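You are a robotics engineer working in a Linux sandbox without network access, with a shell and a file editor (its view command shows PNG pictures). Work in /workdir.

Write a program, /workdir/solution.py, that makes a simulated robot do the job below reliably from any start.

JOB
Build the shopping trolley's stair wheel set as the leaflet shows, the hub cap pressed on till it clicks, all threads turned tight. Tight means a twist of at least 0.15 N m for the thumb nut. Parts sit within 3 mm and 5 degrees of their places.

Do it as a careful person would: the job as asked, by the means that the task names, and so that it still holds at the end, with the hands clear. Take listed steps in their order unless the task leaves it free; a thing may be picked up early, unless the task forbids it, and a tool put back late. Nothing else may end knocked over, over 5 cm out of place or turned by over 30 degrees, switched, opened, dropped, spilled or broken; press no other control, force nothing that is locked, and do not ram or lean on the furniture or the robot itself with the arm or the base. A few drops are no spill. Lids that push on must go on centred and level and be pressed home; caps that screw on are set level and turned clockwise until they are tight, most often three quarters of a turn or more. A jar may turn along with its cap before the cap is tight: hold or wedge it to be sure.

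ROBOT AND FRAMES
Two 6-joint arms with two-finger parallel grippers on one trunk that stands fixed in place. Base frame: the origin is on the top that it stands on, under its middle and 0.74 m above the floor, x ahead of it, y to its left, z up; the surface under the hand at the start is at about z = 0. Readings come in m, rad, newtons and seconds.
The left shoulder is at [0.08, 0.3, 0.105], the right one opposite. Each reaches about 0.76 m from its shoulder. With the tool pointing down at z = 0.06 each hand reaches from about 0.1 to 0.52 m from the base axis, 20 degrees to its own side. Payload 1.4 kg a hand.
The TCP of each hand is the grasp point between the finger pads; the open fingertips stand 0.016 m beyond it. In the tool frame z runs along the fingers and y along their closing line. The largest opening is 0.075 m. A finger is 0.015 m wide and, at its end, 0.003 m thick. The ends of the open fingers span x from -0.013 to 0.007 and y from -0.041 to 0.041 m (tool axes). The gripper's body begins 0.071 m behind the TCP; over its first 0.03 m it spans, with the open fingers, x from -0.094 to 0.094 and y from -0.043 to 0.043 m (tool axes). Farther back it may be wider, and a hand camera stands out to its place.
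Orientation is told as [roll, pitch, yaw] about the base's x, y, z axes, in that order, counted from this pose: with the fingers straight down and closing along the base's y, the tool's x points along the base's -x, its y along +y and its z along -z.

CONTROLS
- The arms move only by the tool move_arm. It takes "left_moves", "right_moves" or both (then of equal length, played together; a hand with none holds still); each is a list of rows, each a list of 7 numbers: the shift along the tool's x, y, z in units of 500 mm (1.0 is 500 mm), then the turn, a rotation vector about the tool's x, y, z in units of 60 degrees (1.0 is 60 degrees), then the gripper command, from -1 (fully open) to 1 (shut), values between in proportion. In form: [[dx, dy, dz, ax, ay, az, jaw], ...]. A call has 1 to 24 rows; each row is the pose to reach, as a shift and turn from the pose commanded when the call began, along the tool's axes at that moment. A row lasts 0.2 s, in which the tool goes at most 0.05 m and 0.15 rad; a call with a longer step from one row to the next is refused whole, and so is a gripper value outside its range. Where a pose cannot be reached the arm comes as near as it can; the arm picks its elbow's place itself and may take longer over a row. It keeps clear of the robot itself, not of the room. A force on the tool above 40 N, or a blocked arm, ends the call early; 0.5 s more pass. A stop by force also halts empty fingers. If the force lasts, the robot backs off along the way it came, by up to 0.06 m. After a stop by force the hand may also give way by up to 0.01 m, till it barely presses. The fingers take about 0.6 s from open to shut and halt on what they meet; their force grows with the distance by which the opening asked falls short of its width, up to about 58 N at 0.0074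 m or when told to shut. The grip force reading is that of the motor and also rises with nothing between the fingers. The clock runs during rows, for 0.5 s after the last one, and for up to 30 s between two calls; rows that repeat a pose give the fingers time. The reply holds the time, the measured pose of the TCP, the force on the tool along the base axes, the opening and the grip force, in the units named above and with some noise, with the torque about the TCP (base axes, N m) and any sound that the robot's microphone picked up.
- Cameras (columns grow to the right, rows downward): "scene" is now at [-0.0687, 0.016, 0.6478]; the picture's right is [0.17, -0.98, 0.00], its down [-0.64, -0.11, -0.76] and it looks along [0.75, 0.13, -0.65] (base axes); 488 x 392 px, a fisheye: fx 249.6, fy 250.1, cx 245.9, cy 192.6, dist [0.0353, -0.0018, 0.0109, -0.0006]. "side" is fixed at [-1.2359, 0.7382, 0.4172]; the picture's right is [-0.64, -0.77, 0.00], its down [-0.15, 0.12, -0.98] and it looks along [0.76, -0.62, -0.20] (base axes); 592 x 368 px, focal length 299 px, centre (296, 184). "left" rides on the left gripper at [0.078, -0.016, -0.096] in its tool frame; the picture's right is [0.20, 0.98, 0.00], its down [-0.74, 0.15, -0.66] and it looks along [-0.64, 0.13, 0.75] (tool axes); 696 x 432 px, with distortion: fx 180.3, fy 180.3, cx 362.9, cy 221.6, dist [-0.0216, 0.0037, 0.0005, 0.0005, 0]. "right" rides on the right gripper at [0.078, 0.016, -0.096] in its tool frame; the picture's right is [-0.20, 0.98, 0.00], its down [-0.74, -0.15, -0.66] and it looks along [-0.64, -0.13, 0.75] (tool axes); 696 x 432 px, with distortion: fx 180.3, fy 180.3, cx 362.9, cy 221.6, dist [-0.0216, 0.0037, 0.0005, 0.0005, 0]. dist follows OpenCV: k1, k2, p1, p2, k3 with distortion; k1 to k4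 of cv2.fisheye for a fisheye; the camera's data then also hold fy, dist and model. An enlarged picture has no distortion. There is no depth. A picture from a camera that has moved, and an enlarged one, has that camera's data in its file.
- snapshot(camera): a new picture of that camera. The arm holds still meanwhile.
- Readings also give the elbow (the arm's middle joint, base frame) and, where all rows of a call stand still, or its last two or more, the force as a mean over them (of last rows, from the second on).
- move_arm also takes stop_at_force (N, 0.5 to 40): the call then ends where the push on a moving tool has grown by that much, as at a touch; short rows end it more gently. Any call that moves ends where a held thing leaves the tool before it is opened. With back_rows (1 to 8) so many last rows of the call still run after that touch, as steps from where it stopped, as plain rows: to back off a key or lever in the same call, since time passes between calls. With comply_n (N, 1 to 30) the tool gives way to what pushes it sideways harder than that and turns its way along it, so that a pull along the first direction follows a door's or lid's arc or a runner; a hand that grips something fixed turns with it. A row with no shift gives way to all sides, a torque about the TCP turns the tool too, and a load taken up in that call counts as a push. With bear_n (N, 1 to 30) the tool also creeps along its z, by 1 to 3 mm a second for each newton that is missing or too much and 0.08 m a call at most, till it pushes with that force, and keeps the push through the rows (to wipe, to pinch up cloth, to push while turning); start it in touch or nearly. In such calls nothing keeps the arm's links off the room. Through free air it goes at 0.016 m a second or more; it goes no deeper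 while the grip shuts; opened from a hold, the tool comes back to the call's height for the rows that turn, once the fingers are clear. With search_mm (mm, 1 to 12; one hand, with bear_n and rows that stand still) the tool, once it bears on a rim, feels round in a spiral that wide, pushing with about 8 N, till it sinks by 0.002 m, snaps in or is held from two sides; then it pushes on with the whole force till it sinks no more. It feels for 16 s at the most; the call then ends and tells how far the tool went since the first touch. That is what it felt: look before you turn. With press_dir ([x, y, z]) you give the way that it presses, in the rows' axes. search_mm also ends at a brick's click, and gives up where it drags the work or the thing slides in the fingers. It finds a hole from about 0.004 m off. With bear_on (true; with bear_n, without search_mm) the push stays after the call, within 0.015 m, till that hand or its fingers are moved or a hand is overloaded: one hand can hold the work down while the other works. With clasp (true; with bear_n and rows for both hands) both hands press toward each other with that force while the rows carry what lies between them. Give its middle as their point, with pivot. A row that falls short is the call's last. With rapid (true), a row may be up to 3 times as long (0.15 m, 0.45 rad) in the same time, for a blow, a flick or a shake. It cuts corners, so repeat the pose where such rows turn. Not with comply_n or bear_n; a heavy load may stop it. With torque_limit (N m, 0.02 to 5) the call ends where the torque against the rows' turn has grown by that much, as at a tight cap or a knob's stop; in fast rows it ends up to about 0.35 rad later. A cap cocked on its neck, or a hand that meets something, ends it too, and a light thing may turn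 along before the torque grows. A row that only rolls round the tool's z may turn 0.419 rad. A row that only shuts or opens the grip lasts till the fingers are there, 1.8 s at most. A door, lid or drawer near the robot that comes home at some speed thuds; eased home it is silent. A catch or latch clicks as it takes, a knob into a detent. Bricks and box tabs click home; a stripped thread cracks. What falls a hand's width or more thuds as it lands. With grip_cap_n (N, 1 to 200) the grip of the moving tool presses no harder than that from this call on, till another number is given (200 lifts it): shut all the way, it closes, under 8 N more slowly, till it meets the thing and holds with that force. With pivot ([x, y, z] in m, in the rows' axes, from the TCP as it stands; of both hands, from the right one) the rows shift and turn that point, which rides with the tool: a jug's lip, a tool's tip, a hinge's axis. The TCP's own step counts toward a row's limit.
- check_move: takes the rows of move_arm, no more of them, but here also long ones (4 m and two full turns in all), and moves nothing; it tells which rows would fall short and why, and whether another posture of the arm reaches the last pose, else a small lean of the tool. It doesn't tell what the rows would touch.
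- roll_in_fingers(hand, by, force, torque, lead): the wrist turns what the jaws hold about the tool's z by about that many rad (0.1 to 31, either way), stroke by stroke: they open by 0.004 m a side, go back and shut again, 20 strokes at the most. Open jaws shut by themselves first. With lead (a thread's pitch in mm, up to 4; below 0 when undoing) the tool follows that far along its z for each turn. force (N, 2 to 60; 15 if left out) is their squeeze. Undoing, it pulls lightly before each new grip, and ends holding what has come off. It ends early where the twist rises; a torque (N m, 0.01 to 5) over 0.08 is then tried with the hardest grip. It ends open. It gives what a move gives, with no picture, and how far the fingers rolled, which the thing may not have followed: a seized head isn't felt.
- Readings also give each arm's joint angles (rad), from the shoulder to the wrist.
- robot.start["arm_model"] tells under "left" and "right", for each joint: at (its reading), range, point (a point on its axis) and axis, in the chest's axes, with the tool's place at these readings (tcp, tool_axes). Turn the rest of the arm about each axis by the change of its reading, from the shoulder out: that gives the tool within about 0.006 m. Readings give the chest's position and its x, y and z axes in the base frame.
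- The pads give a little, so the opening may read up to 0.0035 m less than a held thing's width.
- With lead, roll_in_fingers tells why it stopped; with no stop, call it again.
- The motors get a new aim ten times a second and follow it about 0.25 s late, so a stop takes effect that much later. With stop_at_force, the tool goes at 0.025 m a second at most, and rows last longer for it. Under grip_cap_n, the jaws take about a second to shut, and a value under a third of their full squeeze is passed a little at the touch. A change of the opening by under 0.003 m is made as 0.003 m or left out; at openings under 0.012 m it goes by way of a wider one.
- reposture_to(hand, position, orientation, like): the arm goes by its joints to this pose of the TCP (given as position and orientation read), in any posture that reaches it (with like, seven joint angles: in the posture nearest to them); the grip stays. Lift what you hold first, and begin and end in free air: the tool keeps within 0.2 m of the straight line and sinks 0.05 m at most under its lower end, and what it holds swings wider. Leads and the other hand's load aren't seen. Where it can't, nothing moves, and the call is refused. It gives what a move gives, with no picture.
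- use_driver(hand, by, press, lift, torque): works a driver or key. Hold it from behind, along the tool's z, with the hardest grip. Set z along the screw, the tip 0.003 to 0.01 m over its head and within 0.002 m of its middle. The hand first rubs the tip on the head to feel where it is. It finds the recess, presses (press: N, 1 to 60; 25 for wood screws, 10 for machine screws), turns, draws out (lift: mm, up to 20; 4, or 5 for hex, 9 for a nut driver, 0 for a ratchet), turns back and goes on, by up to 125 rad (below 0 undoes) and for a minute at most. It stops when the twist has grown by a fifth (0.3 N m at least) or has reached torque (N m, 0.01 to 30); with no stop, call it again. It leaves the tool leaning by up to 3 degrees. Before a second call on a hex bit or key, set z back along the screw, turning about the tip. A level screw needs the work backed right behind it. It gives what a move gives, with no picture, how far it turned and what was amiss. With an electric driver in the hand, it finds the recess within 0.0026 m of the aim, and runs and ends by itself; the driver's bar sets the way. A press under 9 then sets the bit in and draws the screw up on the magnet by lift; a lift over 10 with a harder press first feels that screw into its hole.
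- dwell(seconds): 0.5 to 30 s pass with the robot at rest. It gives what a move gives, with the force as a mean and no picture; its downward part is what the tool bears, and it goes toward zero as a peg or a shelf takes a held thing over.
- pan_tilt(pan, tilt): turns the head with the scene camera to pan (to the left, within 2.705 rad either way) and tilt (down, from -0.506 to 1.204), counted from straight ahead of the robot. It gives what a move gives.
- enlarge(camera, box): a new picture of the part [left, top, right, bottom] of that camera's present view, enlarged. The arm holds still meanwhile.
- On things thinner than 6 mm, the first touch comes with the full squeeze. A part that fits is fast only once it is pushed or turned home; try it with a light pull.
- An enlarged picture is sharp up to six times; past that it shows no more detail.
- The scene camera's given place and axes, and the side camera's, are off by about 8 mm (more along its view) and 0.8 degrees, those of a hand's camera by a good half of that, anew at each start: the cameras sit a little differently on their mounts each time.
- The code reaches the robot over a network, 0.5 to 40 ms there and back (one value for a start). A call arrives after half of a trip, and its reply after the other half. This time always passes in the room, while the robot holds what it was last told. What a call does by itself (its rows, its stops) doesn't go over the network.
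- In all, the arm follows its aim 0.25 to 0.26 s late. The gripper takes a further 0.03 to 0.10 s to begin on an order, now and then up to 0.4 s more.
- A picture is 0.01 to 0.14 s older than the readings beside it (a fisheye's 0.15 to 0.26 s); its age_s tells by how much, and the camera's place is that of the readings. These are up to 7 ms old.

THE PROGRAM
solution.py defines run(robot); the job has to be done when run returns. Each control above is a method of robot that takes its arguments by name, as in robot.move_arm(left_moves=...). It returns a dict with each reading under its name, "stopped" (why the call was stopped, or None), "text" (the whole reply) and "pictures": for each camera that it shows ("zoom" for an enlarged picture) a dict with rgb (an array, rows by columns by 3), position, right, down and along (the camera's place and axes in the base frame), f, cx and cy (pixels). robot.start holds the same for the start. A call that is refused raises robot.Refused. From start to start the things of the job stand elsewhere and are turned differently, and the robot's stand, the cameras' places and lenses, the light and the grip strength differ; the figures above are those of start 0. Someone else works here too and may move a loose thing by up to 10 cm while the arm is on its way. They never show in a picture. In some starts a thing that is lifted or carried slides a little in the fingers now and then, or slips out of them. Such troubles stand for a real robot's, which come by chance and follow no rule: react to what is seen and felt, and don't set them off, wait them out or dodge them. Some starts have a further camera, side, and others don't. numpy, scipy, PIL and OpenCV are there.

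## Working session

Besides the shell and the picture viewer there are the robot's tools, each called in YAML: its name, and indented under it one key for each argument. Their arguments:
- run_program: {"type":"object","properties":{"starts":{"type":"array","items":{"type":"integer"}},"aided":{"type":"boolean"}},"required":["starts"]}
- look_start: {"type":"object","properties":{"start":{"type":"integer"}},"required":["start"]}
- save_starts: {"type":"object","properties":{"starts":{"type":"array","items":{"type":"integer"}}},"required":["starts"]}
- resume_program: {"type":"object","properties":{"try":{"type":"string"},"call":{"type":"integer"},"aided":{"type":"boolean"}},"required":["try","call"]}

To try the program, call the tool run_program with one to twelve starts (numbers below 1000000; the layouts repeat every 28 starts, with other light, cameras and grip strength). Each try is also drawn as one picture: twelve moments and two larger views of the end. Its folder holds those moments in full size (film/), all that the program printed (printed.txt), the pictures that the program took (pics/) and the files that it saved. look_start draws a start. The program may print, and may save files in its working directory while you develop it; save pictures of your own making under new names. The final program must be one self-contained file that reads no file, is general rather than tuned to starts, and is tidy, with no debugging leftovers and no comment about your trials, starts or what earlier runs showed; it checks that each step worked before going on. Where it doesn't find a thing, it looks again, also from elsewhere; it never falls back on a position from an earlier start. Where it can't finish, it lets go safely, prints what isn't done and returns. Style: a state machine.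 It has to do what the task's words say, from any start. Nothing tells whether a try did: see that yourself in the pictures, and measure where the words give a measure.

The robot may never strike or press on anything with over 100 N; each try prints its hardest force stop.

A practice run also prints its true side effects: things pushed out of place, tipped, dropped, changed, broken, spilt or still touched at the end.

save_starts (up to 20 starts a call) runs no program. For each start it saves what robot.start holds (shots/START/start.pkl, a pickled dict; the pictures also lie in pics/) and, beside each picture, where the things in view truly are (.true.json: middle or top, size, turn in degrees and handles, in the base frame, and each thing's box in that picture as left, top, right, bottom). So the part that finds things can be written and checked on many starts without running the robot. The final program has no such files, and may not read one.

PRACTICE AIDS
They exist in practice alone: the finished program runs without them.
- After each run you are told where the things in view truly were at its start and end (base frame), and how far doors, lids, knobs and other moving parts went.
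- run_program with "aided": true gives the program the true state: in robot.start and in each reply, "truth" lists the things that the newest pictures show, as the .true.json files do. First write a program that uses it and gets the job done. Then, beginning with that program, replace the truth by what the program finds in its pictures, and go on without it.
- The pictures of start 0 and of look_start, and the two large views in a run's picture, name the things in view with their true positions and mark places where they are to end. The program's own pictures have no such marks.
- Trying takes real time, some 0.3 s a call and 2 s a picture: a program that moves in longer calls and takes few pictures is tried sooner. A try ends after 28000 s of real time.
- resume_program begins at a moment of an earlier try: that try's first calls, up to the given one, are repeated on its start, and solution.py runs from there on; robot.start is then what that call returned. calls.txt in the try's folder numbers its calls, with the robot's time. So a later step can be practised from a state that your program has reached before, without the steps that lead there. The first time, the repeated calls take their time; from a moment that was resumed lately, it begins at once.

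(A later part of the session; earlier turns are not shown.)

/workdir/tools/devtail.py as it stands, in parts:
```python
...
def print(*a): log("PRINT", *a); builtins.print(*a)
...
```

run_program:
  starts: [85,92,89,106,108,110,101,137,114,133,90,94]
  aided: true

```text
start 85: the program ran to its end; ended at 1250 s after 1103 calls; force stops 0; side effects: none; picture: runs/030_start85/film.png
truly, at the start (base frame, m): axle plate middle [0.242, 0.314, 0.032], turned -98.0 degrees; spacer tube middle [0.13, -0.002, 0.033], turned 162.0 degrees; brass bush middle [0.175, 0.141, 0.033], turned 162.0 degrees; trolley wheel middle [0.164, 0.472, 0.02], turned 146.0 degrees; brass bush middle [0.161, 0.095, 0.033], turned 162.0 degrees; trolley wheel middle [0.277, 0.491, 0.02], turned -177.0 degrees; brass bush middle [0.146, 0.049, 0.033], turned 162.0 degrees; trolley wheel middle [0.291, 0.599, 0.02], turned 167.0 degrees; outer plate middle [0.316, 0.123, 0.01], turned -82.0 degrees; thumb nut middle [0.359, 0.464, 0.009], turned 173.0 degrees; thumb nut middle [0.351, 0.328, 0.009], turned -150.0 degrees; thumb nut middle [0.332, 0.419, 0.009], turned -167.0 degrees; hub cap middle [0.475, 0.034, 0.008], turned -172.0 degrees; centre post middle [0.42, -0.305, 0.04], turned 180.0 degrees; flan mould middle [0.35, -0.26, 0.025], turned 180.0 degrees; carrying knob middle [0.43, -0.22, 0.011], turned -180.0 degrees
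truly, at the end (base frame, m): axle plate middle [0.262, 0.259, 0.032], turned 155.0 degrees; spacer tube middle [0.268, 0.274, 0.028], turned 130.0 degrees; brass bush middle [0.328, 0.279, 0.028], turned 128.0 degrees; trolley wheel middle [0.328, 0.279, 0.027], turned -4.0 degrees; brass bush middle [0.233, 0.323, 0.028], turned 107.0 degrees; trolley wheel middle [0.233, 0.322, 0.027], turned 27.0 degrees; brass bush middle [0.243, 0.219, 0.028], turned 116.0 degrees; trolley wheel middle [0.243, 0.219, 0.028], turned 6.0 degrees; outer plate middle [0.262, 0.26, 0.058], turned 155.0 degrees; thumb nut middle [0.243, 0.219, 0.064], turned 134.0 degrees; thumb nut middle [0.328, 0.279, 0.064], turned -147.0 degrees; thumb nut middle [0.233, 0.322, 0.064], turned 142.0 degrees; hub cap middle [0.268, 0.274, 0.065], turned -147.0 degrees; leaflet middle [0.578, 0.299, 0.133], turned -97.0 degrees; flan mould middle [0.35, -0.26, 0.025], turned 180.0 degrees; centre post middle [0.42, -0.305, 0.04], turned 180.0 degrees

start 92: the program ran to its end; ended at 1207 s after 1043 calls; force stops 0; side effects: none; picture: runs/030_start92/film.png
truly, at the start (base frame, m): axle plate middle [0.229, 0.309, 0.032], turned -111.0 degrees; spacer tube middle [0.197, 0.039, 0.033], turned -164.0 degrees; brass bush middle [0.156, 0.183, 0.033], turned -164.0 degrees; trolley wheel middle [0.263, 0.488, 0.02], turned -178.0 degrees; brass bush middle [0.169, 0.137, 0.033], turned -164.0 degrees; trolley wheel middle [0.219, 0.598, 0.02], turned -160.0 degrees; brass bush middle [0.182, 0.091, 0.033], turned -164.0 degrees; trolley wheel middle [0.406, 0.576, 0.02], turned 179.0 degrees; outer plate middle [0.338, 0.126, 0.01], turned -89.0 degrees;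 thumb nut middle [0.376, 0.455, 0.009], turned -168.0 degrees; thumb nut middle [0.377, 0.301, 0.009], turned -174.0 degrees; thumb nut middle [0.43, 0.434, 0.009], turned 168.0 degrees; hub cap middle [0.294, 0.009, 0.008], turned 143.0 degrees; centre post middle [0.42, -0.305, 0.04], turned 180.0 degrees; flan mould middle [0.35, -0.26, 0.025], turned 180.0 degrees; carrying knob middle [0.43, -0.22, 0.011], turned -180.0 degrees
truly, at the end (base frame, m): axle plate middle [0.258, 0.303, 0.032], turned 155.0 degrees; spacer tube middle [0.264, 0.316, 0.028], turned 155.0 degrees; trolley wheel middle [0.325, 0.322, 0.027], turned 49.0 degrees; trolley wheel middle [0.229, 0.366, 0.027], turned 31.0 degrees; trolley wheel middle [0.239, 0.262, 0.027], turned -35.0 degrees; outer plate middle [0.258, 0.303, 0.058], turned 155.0 degrees; thumb nut middle [0.23, 0.366, 0.064], turned 144.0 degrees; thumb nut middle [0.324, 0.322, 0.064], turned -165.0 degrees; thumb nut middle [0.239, 0.262, 0.064], turned 142.0 degrees; hub cap middle [0.264, 0.317, 0.065], turned -161.0 degrees; leaflet middle [0.586, 0.373, 0.133], turned -95.0 degrees; flan mould middle [0.35, -0.26, 0.025], turned 180.0 degrees; centre post middle [0.42, -0.305, 0.04], turned 180.0 degrees; flan mould middle [0.26, -0.26, 0.025], turned 180.0 degrees; flan mould middle [0.35, -0.17, 0.025], turned 180.0 degrees; carrying knob middle [0.43, -0.22, 0.011], turned -180.0 degrees

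start 89: the program ran to its end; ended at 1242 s after 1084 calls; force stops 0; side effects: none; picture: runs/030_start89/film.png
truly, at the start (base frame, m): axle plate middle [0.26, 0.314, 0.032], turned -86.0 degrees; spacer tube middle [0.262, 0.021, 0.033], turned 178.0 degrees; brass bush middle [0.266, 0.171, 0.033], turned 178.0 degrees; trolley wheel middle [0.261, 0.44, 0.02], turned -176.0 degrees; brass bush middle [0.265, 0.123, 0.033], turned 178.0 degrees; trolley wheel middle [0.149, 0.601, 0.02], turned 151.0 degrees; brass bush middle [0.264, 0.075, 0.033], turned 178.0 degrees; trolley wheel middle [0.36, 0.556, 0.02], turned 149.0 degrees; outer plate middle [0.377, 0.103, 0.01], turned -82.0 degrees; thumb nut middle [0.399, 0.343, 0.009], turned -164.0 degrees; thumb nut middle [0.41, 0.278, 0.009], turned 145.0 degrees; thumb nut middle [0.38, 0.438, 0.009], turned 158.0 degrees; hub cap middle [0.306, -0.055, 0.008], turned -170.0 degrees; centre post middle [0.42, -0.305, 0.04], turned 180.0 degrees; flan mould middle [0.35, -0.26, 0.025], turned 180.0 degrees; carrying knob middle [0.43, -0.22, 0.011], turned -180.0 degrees
truly, at the end (base frame, m): axle plate middle [0.248, 0.292, 0.032], turned 148.0 degrees; spacer tube middle [0.257, 0.305, 0.028], turned 108.0 degrees; brass bush middle [0.225, 0.254, 0.028], turned 92.0 degrees; trolley wheel middle [0.224, 0.253, 0.027], turned 29.0 degrees; brass bush middle [0.317, 0.302, 0.028], turned 124.0 degrees; trolley wheel middle [0.316, 0.303, 0.028], turned -10.0 degrees; brass bush middle [0.228, 0.358, 0.028], turned 101.0 degrees; trolley wheel middle [0.229, 0.358, 0.027], turned -31.0 degrees; outer plate middle [0.249, 0.292, 0.058], turned 148.0 degrees; thumb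 nut middle [0.224, 0.254, 0.064], turned 173.0 degrees; thumb nut middle [0.228, 0.358, 0.064], turned 109.0 degrees; thumb nut middle [0.316, 0.303, 0.064], turned 132.0 degrees; hub cap middle [0.257, 0.305, 0.065], turned -132.0 degrees; leaflet middle [0.583, 0.322, 0.133], turned -84.0 degrees; peg board middle [0.264, 0.093, 0.012], turned -92.0 degrees; flan mould middle [0.35, -0.26, 0.025], turned 180.0 degrees

start 106: the program ran to its end; ended at 1279 s after 1110 calls; force stops 0; side effects: none; picture: runs/030_start106/film.png
truly, at the start (base frame, m): axle plate middle [0.335, 0.302, 0.032], turned -83.0 degrees; spacer tube middle [0.139, 0.037, 0.033], turned 179.0 degrees; brass bush middle [0.143, 0.187, 0.033], turned 179.0 degrees; trolley wheel middle [0.217, 0.48, 0.02], turned -158.0 degrees; brass bush middle [0.142, 0.139, 0.033], turned 179.0 degrees; trolley wheel middle [0.168, 0.612, 0.02], turned 146.0 degrees; brass bush middle [0.141, 0.091, 0.033], turned 179.0 degrees; trolley wheel middle [0.345, 0.552, 0.02], turned 148.0 degrees; outer plate middle [0.29, 0.111, 0.01], turned -108.0 degrees; thumb nut middle [0.372, 0.455, 0.009], turned -165.0 degrees; thumb nut middle [0.369, 0.406, 0.009], turned -171.0 degrees; thumb nut middle [0.425, 0.409, 0.009], turned 178.0 degrees; hub cap middle [0.435, 0.013, 0.008], turned -172.0 degrees; centre post middle [0.42, -0.305, 0.04], turned 180.0 degrees; flan mould middle [0.35, -0.26, 0.025], turned 180.0 degrees; carrying knob middle [0.43, -0.22, 0.011], turned -180.0 degrees
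truly, at the end (base frame, m): axle plate middle [0.329, 0.278, 0.032], turned 144.0 degrees; spacer tube middle [0.339, 0.291, 0.028], turned 117.0 degrees; trolley wheel middle [0.303, 0.241, 0.027], turned 23.0 degrees; trolley wheel middle [0.398, 0.285, 0.027], turned -45.0 degrees; trolley wheel middle [0.314, 0.347, 0.027], turned -40.0 degrees; outer plate middle [0.33, 0.278, 0.058], turned 143.0 degrees; thumb nut middle [0.398, 0.284, 0.064], turned 143.0 degrees; thumb nut middle [0.303, 0.242, 0.064], turned 131.0 degrees; thumb nut middle [0.314, 0.346, 0.064], turned 118.0 degrees; hub cap middle [0.339, 0.29, 0.065], turned 136.0 degrees; leaflet middle [0.588, 0.27, 0.133], turned -89.0 degrees; centre post middle [0.42, -0.305, 0.04], turned 180.0 degrees; flan mould middle [0.35, -0.26, 0.025], turned 180.0 degrees; flan mould middle [0.35, -0.17, 0.025], turned 180.0 degrees; flan mould middle [0.26, -0.26, 0.025], turned 180.0 degrees; carrying knob middle [0.43, -0.22, 0.011], turned -180.0 degrees

start 108: the program ran to its end; ended at 1202 s after 1030 calls; force stops 0; side effects: none; picture: runs/030_start108/film.png
truly, at the start (base frame, m): axle plate middle [0.282, 0.286, 0.032], turned -106.0 degrees; spacer tube middle [0.165, 0.045, 0.033], turned 179.0 degrees; brass bush middle [0.167, 0.195, 0.033], turned 179.0 degrees; trolley wheel middle [0.179, 0.434, 0.02], turned -170.0 degrees; brass bush middle [0.166, 0.147, 0.033], turned 179.0 degrees; trolley wheel middle [0.238, 0.578, 0.02], turned -166.0 degrees; brass bush middle [0.166, 0.099, 0.033], turned 179.0 degrees; trolley wheel middle [0.356, 0.606, 0.02], turned -160.0 degrees; outer plate middle [0.347, 0.116, 0.01], turned -82.0 degrees; thumb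 nut middle [0.333, 0.488, 0.009], turned 171.0 degrees; thumb nut middle [0.362, 0.438, 0.009], turned 157.0 degrees; thumb nut middle [0.399, 0.357, 0.009], turned 175.0 degrees; hub cap middle [0.397, -0.031, 0.008], turned -164.0 degrees; centre post middle [0.42, -0.305, 0.04], turned 180.0 degrees; flan mould middle [0.35, -0.26, 0.025], turned 180.0 degrees; carrying knob middle [0.43, -0.22, 0.011], turned -180.0 degrees
truly, at the end (base frame, m): axle plate middle [0.276, 0.284, 0.032], turned 149.0 degrees; spacer tube middle [0.283, 0.297, 0.028], turned 141.0 degrees; trolley wheel middle [0.344, 0.296, 0.029], turned 49.0 degrees; trolley wheel middle [0.255, 0.351, 0.027], turned 16.0 degrees; trolley wheel middle [0.253, 0.247, 0.027], turned 42.0 degrees; outer plate middle [0.276, 0.284, 0.058], turned 148.0 degrees; thumb nut middle [0.255, 0.35, 0.064], turned 109.0 degrees; thumb nut middle [0.344, 0.296, 0.065], turned 159.0 degrees; thumb nut middle [0.253, 0.246, 0.064], turned 151.0 degrees; hub cap middle [0.284, 0.297, 0.065], turned 172.0 degrees; leaflet middle [0.556, 0.298, 0.133], turned -93.0 degrees; centre post middle [0.42, -0.305, 0.04], turned 180.0 degrees; flan mould middle [0.35, -0.26, 0.025], turned 180.0 degrees; flan mould middle [0.26, -0.26, 0.025], turned 180.0 degrees; leaflet middle [0.604, -0.44, 0.133], turned -90.0 degrees; flan mould middle [0.35, -0.17, 0.025], turned 180.0 degrees

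start 110: the program ran to its end; ended at 1191 s after 1041 calls; force stops 0; side effects: none; picture: runs/030_start110/film.png
truly, at the start (base frame, m): axle plate middle [0.25, 0.299, 0.032], turned -78.0 degrees; spacer tube middle [0.21, 0.012, 0.033], turned -143.0 degrees; brass bush middle [0.12, 0.132, 0.033], turned -143.0 degrees; trolley wheel middle [0.195, 0.454, 0.02], turned -173.0 degrees; brass bush middle [0.149, 0.094, 0.033], turned -143.0 degrees; trolley wheel middle [0.139, 0.569, 0.02], turned -159.0 degrees; brass bush middle [0.178, 0.056, 0.033], turned -143.0 degrees; trolley wheel middle [0.351, 0.606, 0.02], turned -155.0 degrees; outer plate middle [0.335, 0.123, 0.01], turned -88.0 degrees; thumb nut middle [0.286, 0.418, 0.009], turned -151.0 degrees; thumb nut middle [0.401, 0.37, 0.009], turned 178.0 degrees; thumb nut middle [0.352, 0.345, 0.009], turned -171.0 degrees; hub cap middle [0.293, -0.05, 0.008], turned 148.0 degrees; centre post middle [0.42, -0.305, 0.04], turned 180.0 degrees; flan mould middle [0.35, -0.26, 0.025], turned 180.0 degrees; carrying knob middle [0.43, -0.22, 0.011], turned -180.0 degrees
truly, at the end (base frame, m): axle plate middle [0.269, 0.309, 0.032], turned 33.0 degrees; spacer tube middle [0.278, 0.296, 0.028], turned 46.0 degrees; trolley wheel middle [0.246, 0.347, 0.027], turned -99.0 degrees; trolley wheel middle [0.25, 0.243, 0.027], turned -92.0 degrees; trolley wheel middle [0.339, 0.299, 0.028], turned -95.0 degrees; outer plate middle [0.269, 0.309, 0.058], turned 33.0 degrees; thumb nut middle [0.245, 0.347, 0.064], turned 48.0 degrees; thumb nut middle [0.338, 0.299, 0.064], turned 9.0 degrees; thumb nut middle [0.25, 0.243, 0.064], turned 26.0 degrees; hub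 cap middle [0.277, 0.296, 0.065], turned -157.0 degrees; leaflet middle [0.588, 0.188, 0.133], turned -79.0 degrees; centre post middle [0.42, -0.305, 0.04], turned 180.0 degrees; flan mould middle [0.35, -0.26, 0.025], turned 180.0 degrees; flan mould middle [0.26, -0.26, 0.025], turned 180.0 degrees; flan mould middle [0.35, -0.17, 0.025], turned 180.0 degrees; carrying knob middle [0.43, -0.22, 0.011], turned -180.0 degrees

start 101: the program ran to its end; ended at 1212 s after 1046 calls; force stops 0; side effects: none; picture: runs/030_start101/film.png
truly, at the start (base frame, m): axle plate middle [0.301, -0.203, 0.032], turned -99.0 degrees; spacer tube middle [0.252, -0.531, 0.033], turned -164.0 degrees; brass bush middle [0.21, -0.387, 0.033], turned -164.0 degrees; trolley wheel middle [0.131, -0.061, 0.02], turned -160.0 degrees; brass bush middle [0.223, -0.433, 0.033], turned -164.0 degrees; trolley wheel middle [0.26, 0.077, 0.02], turned 168.0 degrees; brass bush middle [0.237, -0.479, 0.033], turned -164.0 degrees; trolley wheel middle [0.372, 0.045, 0.02], turned 168.0 degrees; outer plate middle [0.376, -0.383, 0.01], turned -81.0 degrees; thumb nut middle [0.43, -0.106, 0.009], turned -170.0 degrees; thumb nut middle [0.285, -0.021, 0.009], turned 178.0 degrees; thumb nut middle [0.317, -0.08, 0.009], turned 157.0 degrees; hub cap middle [0.359, -0.494, 0.008], turned -169.0 degrees; flan mould middle [0.26, -0.67, 0.025], turned 180.0 degrees; flan mould middle [0.26, -0.76, 0.025], turned 180.0 degrees; flan mould middle [0.35, -0.67, 0.025], turned 180.0 degrees
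truly, at the end (base frame, m): axle plate middle [0.264, -0.214, 0.032], turned 137.0 degrees; spacer tube middle [0.274, -0.204, 0.028], turned 145.0 degrees; brass bush middle [0.333, -0.217, 0.028], turned 136.0 degrees; trolley wheel middle [0.333, -0.216, 0.027], turned 41.0 degrees; brass bush middle [0.256, -0.146, 0.028], turned 127.0 degrees; trolley wheel middle [0.256, -0.146, 0.027], turned -51.0 degrees; brass bush middle [0.233, -0.248, 0.028], turned 137.0 degrees; trolley wheel middle [0.234, -0.248, 0.027], turned 15.0 degrees; outer plate middle [0.263, -0.215, 0.058], turned 137.0 degrees; thumb nut middle [0.234, -0.247, 0.064], turned 161.0 degrees; thumb nut middle [0.256, -0.146, 0.064], turned 119.0 degrees; thumb nut middle [0.333, -0.216, 0.064], turned 131.0 degrees; hub cap middle [0.274, -0.203, 0.065], turned -112.0 degrees; leaflet middle [0.593, -0.159, 0.133], turned -86.0 degrees; peg board middle [0.231, -0.461, 0.012], turned -74.0 degrees

start 137: the program ran to its end; ended at 1264 s after 1101 calls; force stops 0; side effects: none; picture: runs/030_start137/film.png
truly, at the start (base frame, m): axle plate middle [0.305, 0.171, 0.032], turned -88.0 degrees; spacer tube middle [0.186, 0.029, 0.033], turned -146.0 degrees; brass bush middle [0.102, 0.153, 0.033], turned -146.0 degrees; trolley wheel middle [0.253, 0.375, 0.02], turned 153.0 degrees; brass bush middle [0.129, 0.113, 0.033], turned -146.0 degrees; trolley wheel middle [0.225, 0.488, 0.02], turned 165.0 degrees; brass bush middle [0.156, 0.074, 0.033], turned -146.0 degrees; trolley wheel middle [0.446, 0.479, 0.02], turned -172.0 degrees; outer plate middle [0.306, 0.016, 0.01], turned -96.0 degrees; thumb nut middle [0.365, 0.35, 0.009], turned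 160.0 degrees; thumb nut middle [0.421, 0.21, 0.009], turned 162.0 degrees; thumb nut middle [0.452, 0.304, 0.009], turned 145.0 degrees; hub cap middle [0.432, -0.064, 0.008], turned 157.0 degrees; flan mould middle [0.35, -0.27, 0.025], turned 180.0 degrees; carrying knob middle [0.43, -0.32, 0.011], turned -180.0 degrees; flan mould middle [0.35, -0.36, 0.025], turned 180.0 degrees
truly, at the end (base frame, m): axle plate middle [0.289, 0.148, 0.032], turned 144.0 degrees; spacer tube middle [0.298, 0.161, 0.028], turned 134.0 degrees; trolley wheel middle [0.263, 0.113, 0.027], turned -7.0 degrees; trolley wheel middle [0.358, 0.155, 0.027], turned -17.0 degrees; trolley wheel middle [0.273, 0.216, 0.027], turned -27.0 degrees; outer plate middle [0.289, 0.148, 0.058], turned 144.0 degrees; thumb nut middle [0.263, 0.112, 0.064], turned 118.0 degrees; thumb nut middle [0.358, 0.155, 0.064], turned 138.0 degrees; thumb nut middle [0.274, 0.216, 0.064], turned -94.0 degrees; hub cap middle [0.298, 0.16, 0.065], turned 171.0 degrees; leaflet middle [0.611, 0.244, 0.133], turned -88.0 degrees; flan mould middle [0.35, -0.27, 0.025], turned 180.0 degrees; flan mould middle [0.35, -0.36, 0.025], turned 180.0 degrees; flan mould middle [0.26, -0.27, 0.025], turned 180.0 degrees; carrying knob middle [0.43, -0.32, 0.011], turned -180.0 degrees; centre post middle [0.42, -0.405, 0.04], turned 180.0 degrees

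start 114: the program ran to its end; ended at 1244 s after 1119 calls; force stops 0; side effects: none; picture: runs/030_start114/film.png
truly, at the start (base frame, m): axle plate middle [0.308, 0.09, 0.032], turned -76.0 degrees; spacer tube middle [0.258, -0.225, 0.033], turned -148.0 degrees; brass bush middle [0.177, -0.098, 0.033], turned -148.0 degrees; trolley wheel middle [0.174, 0.236, 0.02], turned -155.0 degrees; brass bush middle [0.203, -0.139, 0.033], turned -148.0 degrees; trolley wheel middle [0.183, 0.403, 0.02], turned -159.0 degrees; brass bush middle [0.229, -0.179, 0.033], turned -148.0 degrees; trolley wheel middle [0.312, 0.375, 0.02], turned 165.0 degrees; outer plate middle [0.371, -0.086, 0.01], turned -87.0 degrees; thumb nut middle [0.319, 0.269, 0.009], turned 148.0 degrees; thumb nut middle [0.304, 0.219, 0.009], turned 165.0 degrees; thumb nut middle [0.376, 0.27, 0.009], turned 176.0 degrees; hub cap middle [0.346, -0.218, 0.008], turned -168.0 degrees; flan mould middle [0.35, -0.37, 0.025], turned 180.0 degrees; carrying knob middle [0.43, -0.42, 0.011], turned -180.0 degrees; flan mould middle [0.26, -0.37, 0.025], turned 180.0 degrees
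truly, at the end (base frame, m): axle plate middle [0.303, 0.062, 0.032], turned 135.0 degrees; spacer tube middle [0.313, 0.073, 0.028], turned 91.0 degrees; trolley wheel middle [0.271, 0.03, 0.027], turned 17.0 degrees; trolley wheel middle [0.372, 0.058, 0.027], turned -43.0 degrees; trolley wheel middle [0.297, 0.131, 0.027], turned -48.0 degrees; outer plate middle [0.303, 0.062, 0.058], turned 135.0 degrees; thumb nut middle [0.372, 0.058, 0.064], turned 67.0 degrees; thumb nut middle [0.271, 0.03, 0.064], turned 105.0 degrees; thumb nut middle [0.298, 0.131, 0.064], turned 85.0 degrees; hub cap middle [0.314, 0.073, 0.065], turned -148.0 degrees; leaflet middle [0.592, 0.076, 0.133], turned -79.0 degrees; flan mould middle [0.35, -0.37, 0.025], turned 180.0 degrees; flan mould middle [0.26, -0.37, 0.025], turned 180.0 degrees; flan mould middle [0.35, -0.46, 0.025], turned 180.0 degrees; carrying knob middle [0.43, -0.42, 0.011], turned -180.0 degrees

start 133: the program ran to its end; ended at 1213 s after 1060 calls; force stops 0; side effects: none; picture: runs/030_start133/film.png
truly, at the start (base frame, m): axle plate middle [0.23, 0.189, 0.032], turned -69.0 degrees; spacer tube middle [0.11, -0.098, 0.033], turned 146.0 degrees; brass bush middle [0.193, 0.027, 0.033], turned 146.0 degrees; trolley wheel middle [0.242, 0.374, 0.02], turned -163.0 degrees; brass bush middle [0.167, -0.013, 0.033], turned 146.0 degrees; trolley wheel middle [0.242, 0.507, 0.02], turned 170.0 degrees; brass bush middle [0.14, -0.053, 0.033], turned 146.0 degrees; trolley wheel middle [0.357, 0.497, 0.02], turned 166.0 degrees; outer plate middle [0.403, 0.016, 0.01], turned -81.0 degrees; thumb nut middle [0.444, 0.258, 0.009], turned 163.0 degrees; thumb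 nut middle [0.321, 0.359, 0.009], turned 176.0 degrees; thumb nut middle [0.395, 0.275, 0.009], turned -165.0 degrees; hub cap middle [0.433, -0.119, 0.008], turned 145.0 degrees; flan mould middle [0.35, -0.27, 0.025], turned 180.0 degrees; carrying knob middle [0.43, -0.32, 0.011], turned -180.0 degrees; flan mould middle [0.35, -0.36, 0.025], turned 180.0 degrees
truly, at the end (base frame, m): axle plate middle [0.236, 0.157, 0.032], turned 158.0 degrees; spacer tube middle [0.242, 0.172, 0.028], turned 100.0 degrees; trolley wheel middle [0.219, 0.115, 0.027], turned 53.0 degrees; trolley wheel middle [0.301, 0.181, 0.027], turned 32.0 degrees; trolley wheel middle [0.205, 0.219, 0.027], turned -9.0 degrees; outer plate middle [0.236, 0.157, 0.058], turned 158.0 degrees; thumb nut middle [0.205, 0.219, 0.064], turned 129.0 degrees; thumb nut middle [0.219, 0.116, 0.064], turned 142.0 degrees; thumb nut middle [0.301, 0.18, 0.064], turned -170.0 degrees; hub cap middle [0.241, 0.171, 0.065], turned 174.0 degrees; leaflet middle [0.613, 0.302, 0.133], turned -86.0 degrees; flan mould middle [0.35, -0.27, 0.025], turned 180.0 degrees; flan mould middle [0.35, -0.36, 0.025], turned 180.0 degrees; flan mould middle [0.26, -0.27, 0.025], turned 180.0 degrees; centre post middle [0.42, -0.405, 0.04], turned 180.0 degrees; carrying knob middle [0.43, -0.32, 0.011], turned -180.0 degrees

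start 90: the program ran to its end; ended at 1295 s after 1116 calls; force stops 0; side effects: none; picture: runs/030_start90/film.png
truly, at the start (base frame, m): axle plate middle [0.343, 0.195, 0.032], turned -97.0 degrees; spacer tube middle [0.103, 0.005, 0.033], turned 169.0 degrees; brass bush middle [0.131, 0.153, 0.033], turned 169.0 degrees; trolley wheel middle [0.168, 0.383, 0.02], turned -179.0 degrees; brass bush middle [0.122, 0.106, 0.033], turned 169.0 degrees; trolley wheel middle [0.125, 0.496, 0.02], turned 160.0 degrees; brass bush middle [0.113, 0.059, 0.033], turned 169.0 degrees; trolley wheel middle [0.316, 0.521, 0.02], turned -152.0 degrees; outer plate middle [0.262, 0.007, 0.01], turned -103.0 degrees; thumb nut middle [0.316, 0.388, 0.009], turned -159.0 degrees; thumb nut middle [0.26, 0.348, 0.009], turned -151.0 degrees; thumb nut middle [0.409, 0.316, 0.009], turned 164.0 degrees; hub cap middle [0.436, 0.018, 0.008], turned 170.0 degrees; flan mould middle [0.35, -0.27, 0.025], turned 180.0 degrees; carrying knob middle [0.43, -0.32, 0.011], turned -180.0 degrees; flan mould middle [0.35, -0.36, 0.025], turned 180.0 degrees
truly, at the end (base frame, m): axle plate middle [0.319, 0.183, 0.032], turned 148.0 degrees; spacer tube middle [0.327, 0.196, 0.028], turned 111.0 degrees; trolley wheel middle [0.388, 0.194, 0.028], turned 0.0 degrees; trolley wheel middle [0.299, 0.25, 0.027], turned -59.0 degrees; trolley wheel middle [0.295, 0.146, 0.027], turned 30.0 degrees; outer plate middle [0.319, 0.184, 0.058], turned 147.0 degrees; thumb nut middle [0.299, 0.249, 0.064], turned 137.0 degrees; thumb nut middle [0.387, 0.194, 0.064], turned 170.0 degrees; thumb nut middle [0.295, 0.145, 0.064], turned 133.0 degrees; hub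 cap middle [0.327, 0.196, 0.065], turned 99.0 degrees; leaflet middle [0.589, 0.332, 0.133], turned -98.0 degrees; flan mould middle [0.35, -0.27, 0.025], turned 180.0 degrees; flan mould middle [0.35, -0.36, 0.025], turned 180.0 degrees; flan mould middle [0.26, -0.27, 0.025], turned 180.0 degrees; centre post middle [0.42, -0.405, 0.04], turned 180.0 degrees; carrying knob middle [0.43, -0.32, 0.011], turned -180.0 degrees

start 94: the program ran to its end; ended at 1298 s after 1123 calls; force stops 0; side effects: none; picture: runs/030_start94/film.png
truly, at the start (base frame, m): axle plate middle [0.245, 0.335, 0.032], turned -82.0 degrees; spacer tube middle [0.135, 0.028, 0.033], turned -168.0 degrees; brass bush middle [0.105, 0.175, 0.033], turned -168.0 degrees; trolley wheel middle [0.164, 0.486, 0.02], turned 173.0 degrees; brass bush middle [0.115, 0.128, 0.033], turned -168.0 degrees; trolley wheel middle [0.187, 0.619, 0.02], turned 162.0 degrees; brass bush middle [0.124, 0.081, 0.033], turned -168.0 degrees; trolley wheel middle [0.363, 0.597, 0.02], turned 177.0 degrees; outer plate middle [0.261, 0.163, 0.01], turned -73.0 degrees; thumb nut middle [0.321, 0.513, 0.009], turned 175.0 degrees; thumb nut middle [0.367, 0.379, 0.009], turned 162.0 degrees; thumb nut middle [0.347, 0.327, 0.009], turned -152.0 degrees; hub cap middle [0.287, -0.029, 0.008], turned 168.0 degrees; centre post middle [0.42, -0.305, 0.04], turned 180.0 degrees; flan mould middle [0.35, -0.26, 0.025], turned 180.0 degrees; carrying knob middle [0.43, -0.22, 0.011], turned -180.0 degrees
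truly, at the end (base frame, m): axle plate middle [0.248, 0.346, 0.032], turned 155.0 degrees; spacer tube middle [0.255, 0.36, 0.028], turned 148.0 degrees; trolley wheel middle [0.229, 0.305, 0.027], turned -48.0 degrees; trolley wheel middle [0.315, 0.365, 0.029], turned -3.0 degrees; trolley wheel middle [0.221, 0.41, 0.027], turned -34.0 degrees; outer plate middle [0.249, 0.346, 0.058], turned 155.0 degrees; thumb nut middle [0.22, 0.409, 0.064], turned 103.0 degrees; thumb nut middle [0.314, 0.365, 0.065], turned 33.0 degrees; thumb nut middle [0.229, 0.306, 0.064], turned -180.0 degrees; hub cap middle [0.255, 0.36, 0.065], turned -119.0 degrees; leaflet middle [0.588, 0.28, 0.133], turned -99.0 degrees; centre post middle [0.42, -0.305, 0.04], turned 180.0 degrees; flan mould middle [0.35, -0.26, 0.025], turned 180.0 degrees; flan mould middle [0.26, -0.26, 0.025], turned 180.0 degrees; flan mould middle [0.35, -0.17, 0.025], turned 180.0 degrees; carrying knob middle [0.43, -0.22, 0.011], turned -180.0 degrees
In 'grasp': stopped in row 7 (left hand): the held thing left the tool; the commanded pose is now the measured one.
In 'approach': the wheel is no longer where it was.
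```

```bash
cd /workdir; cp -r src /tmp/src_030; grep -ho "heard:[^|]*" runs/030_start*/dev.txt | sort | uniq -c; for d in runs/030_start*; do f=$d/dev.txt; echo -n "${d:14}: "; grep -E "TWIST|STATE choose thumb" $f | grep -B1 "STATE choose" | grep TWIST | awk '{printf "%s ", $NF}'; echo -n "regrip $(grep -c 'STATE regrip' $f) back $(grep -c 'STATE back_off' $f) hold $(grep -c 'STATE hold' $f) strokes $(grep 'stroke range' $f | awk '{print NF-4}' | sort -n | head -1) maxF $(grep -oE 'F \[[^]]*\]' $f | tr -d 'F[],' | awk '{m=sqrt($1*$1+$2*$2+$3*$3); if(m>x)x=m} END{print x}') "; grep "heard: snap" $f | grep -o "F \[[^]]*\]"; done; python3 - <<'E'
import re,glob
for f in sorted(glob.glob('/workdir/runs/030_start*/dev.txt')):
    L=[l for l in open(f)]; out=[]
    for i,l in enumerate(L):
        if 'STATE tighten' in l:
            n=[x for x in L[:i] if 'NUT' in x][-1].split()[-2:]
            tw=0;last=0
            for x in L[i+1:]:
                if 'STATE' in x: break
                if 'TWIST' in x:
                    a,t=map(float,x.split()[-2:]); tw+=(-a if -a<last else -a-last); last=-a
            out.append('%.2f'%(float(n[0])-tw*1.25/6.283))
    print(f[-11:-8],out,end='; ')
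E
```

```text
     12 heard: snap
101: 0.31 0.31 0.31 regrip 0 back 0 hold 2 strokes 12 maxF 16.5463 F [-1.2, -0.3, 16.5]
106: 0.34 0.30 0.31 regrip 0 back 0 hold 2 strokes 12 maxF 18.3123 F [0.9, 0.3, 14.0]
108: 0.35 0.32 0.29 regrip 0 back 0 hold 2 strokes 12 maxF 20.0265 F [1.9, -1.2, 19.9]
110: 0.29 0.29 0.36 regrip 0 back 0 hold 2 strokes 12 maxF 16.3123 F [0.6, -0.2, 16.3]
114: 0.30 0.32 0.32 regrip 0 back 2 hold 2 strokes 12 maxF 17.9056 F [-0.2, 0.5, 15.6]
133: 0.33 0.30 0.28 regrip 0 back 0 hold 2 strokes 12 maxF 18.3284 F [1.0, 0.2, 18.3]
137: 0.36 0.30 0.30 regrip 0 back 0 hold 2 strokes 12 maxF 19.7104 F [-1.5, 0.0, 19.4]
85: 0.30 0.34 0.28 regrip 0 back 0 hold 2 strokes 7 maxF 13.6404 F [-1.6, 1.2, 11.8]
89: 0.26 0.28 0.28 regrip 0 back 1 hold 2 strokes 12 maxF 19.6265 F [-1.0, -0.2, 19.6]
90: 0.31 0.27 0.27 regrip 0 back 1 hold 2 strokes 7 maxF 19.9274 F [-1.0, 0.3, 19.9]
92: 0.27 0.30 0.34 regrip 0 back 0 hold 2 strokes 12 maxF 17.3531 F [-2.3, 0.0, 17.2]
94: 0.33 0.32 0.30 regrip 0 back 0 hold 2 strokes 12 maxF 14.624 F [1.7, -0.3, 13.6]
101 ['55.74', '55.72', '55.70']; 106 ['55.72', '55.76', '55.74']; 108 ['55.83', '55.78', '55.75']; 110 ['55.82', '55.76', '55.78']; 114 ['55.80', '55.73', '55.67']; 133 ['55.77', '55.68', '55.79']; 137 ['55.75', '55.74', '55.07']; t85 ['55.72', '55.65', '55.75']; t89 ['55.79', '55.74', '55.72']; t90 ['55.74', '55.70', '55.72']; t92 ['55.73', '55.79', '55.76']; t94 ['55.78', '55.37', '55.74']; 
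```

View /workdir/runs/030_start94/film.png

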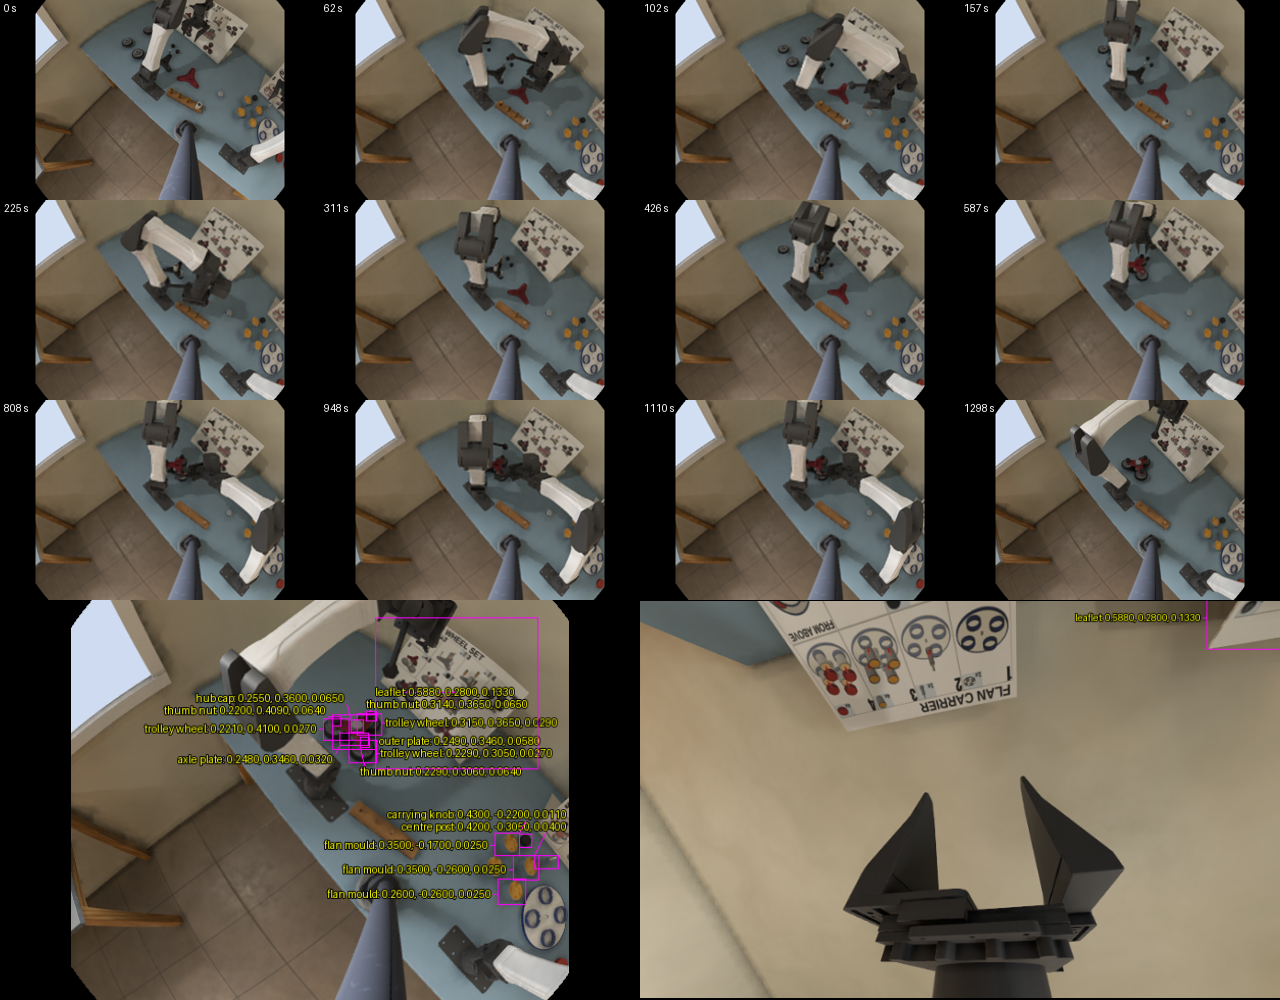

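```bash
cd /workdir && ls && wc -l src/* && cat tools/build.py
```

```text
core.py
dev.txt
pics
runs
shots
solution.py
src
start0
tools
view
   98 src/10_head.py
  194 src/20_shapes.py
  104 src/25_things.py
  186 src/30_vision.py
   97 src/35_search.py
  369 src/40_arm.py
  314 src/60_bench.py
  601 src/70_job.py
 1963 total
"""build.py final | dev [extra.py ...] [--resume RUN CALL]"""
import sys,glob,base64,pickle,zlib,os
os.chdir('/workdir')
src=''.join(open(f).read() for f in sorted(glob.glob('src/*.py')))
open('core.py','w').write(''.join(l for l in src.splitlines(True) if not l.lstrip().startswith('log(')))
a=sys.argv[1:]
if a and a[0]=='final': open('solution.py','w').write(''.join(l for l in src.splitlines(True) if not l.lstrip().startswith('log(')).rstrip()+'\n')
elif a:
    out=src.replace('state = state()','state = _dev_step(self, state)')+open('tools/devtail.py').read(); state='None'
    if '--resume' in a:
        i=a.index('--resume'); ck=pickle.load(open(a[i+1]+'/ckpt.pkl','rb')); state=repr(base64.b64encode(ck[int(a[i+2])]).decode()); a=a[:i]
    out+=f'\nRESUME={state}\n'
    for f in a[1:]: out+='\n'+open(f).read()
    open('solution.py','w').write(out)
    compile(out,'solution.py','exec')
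```

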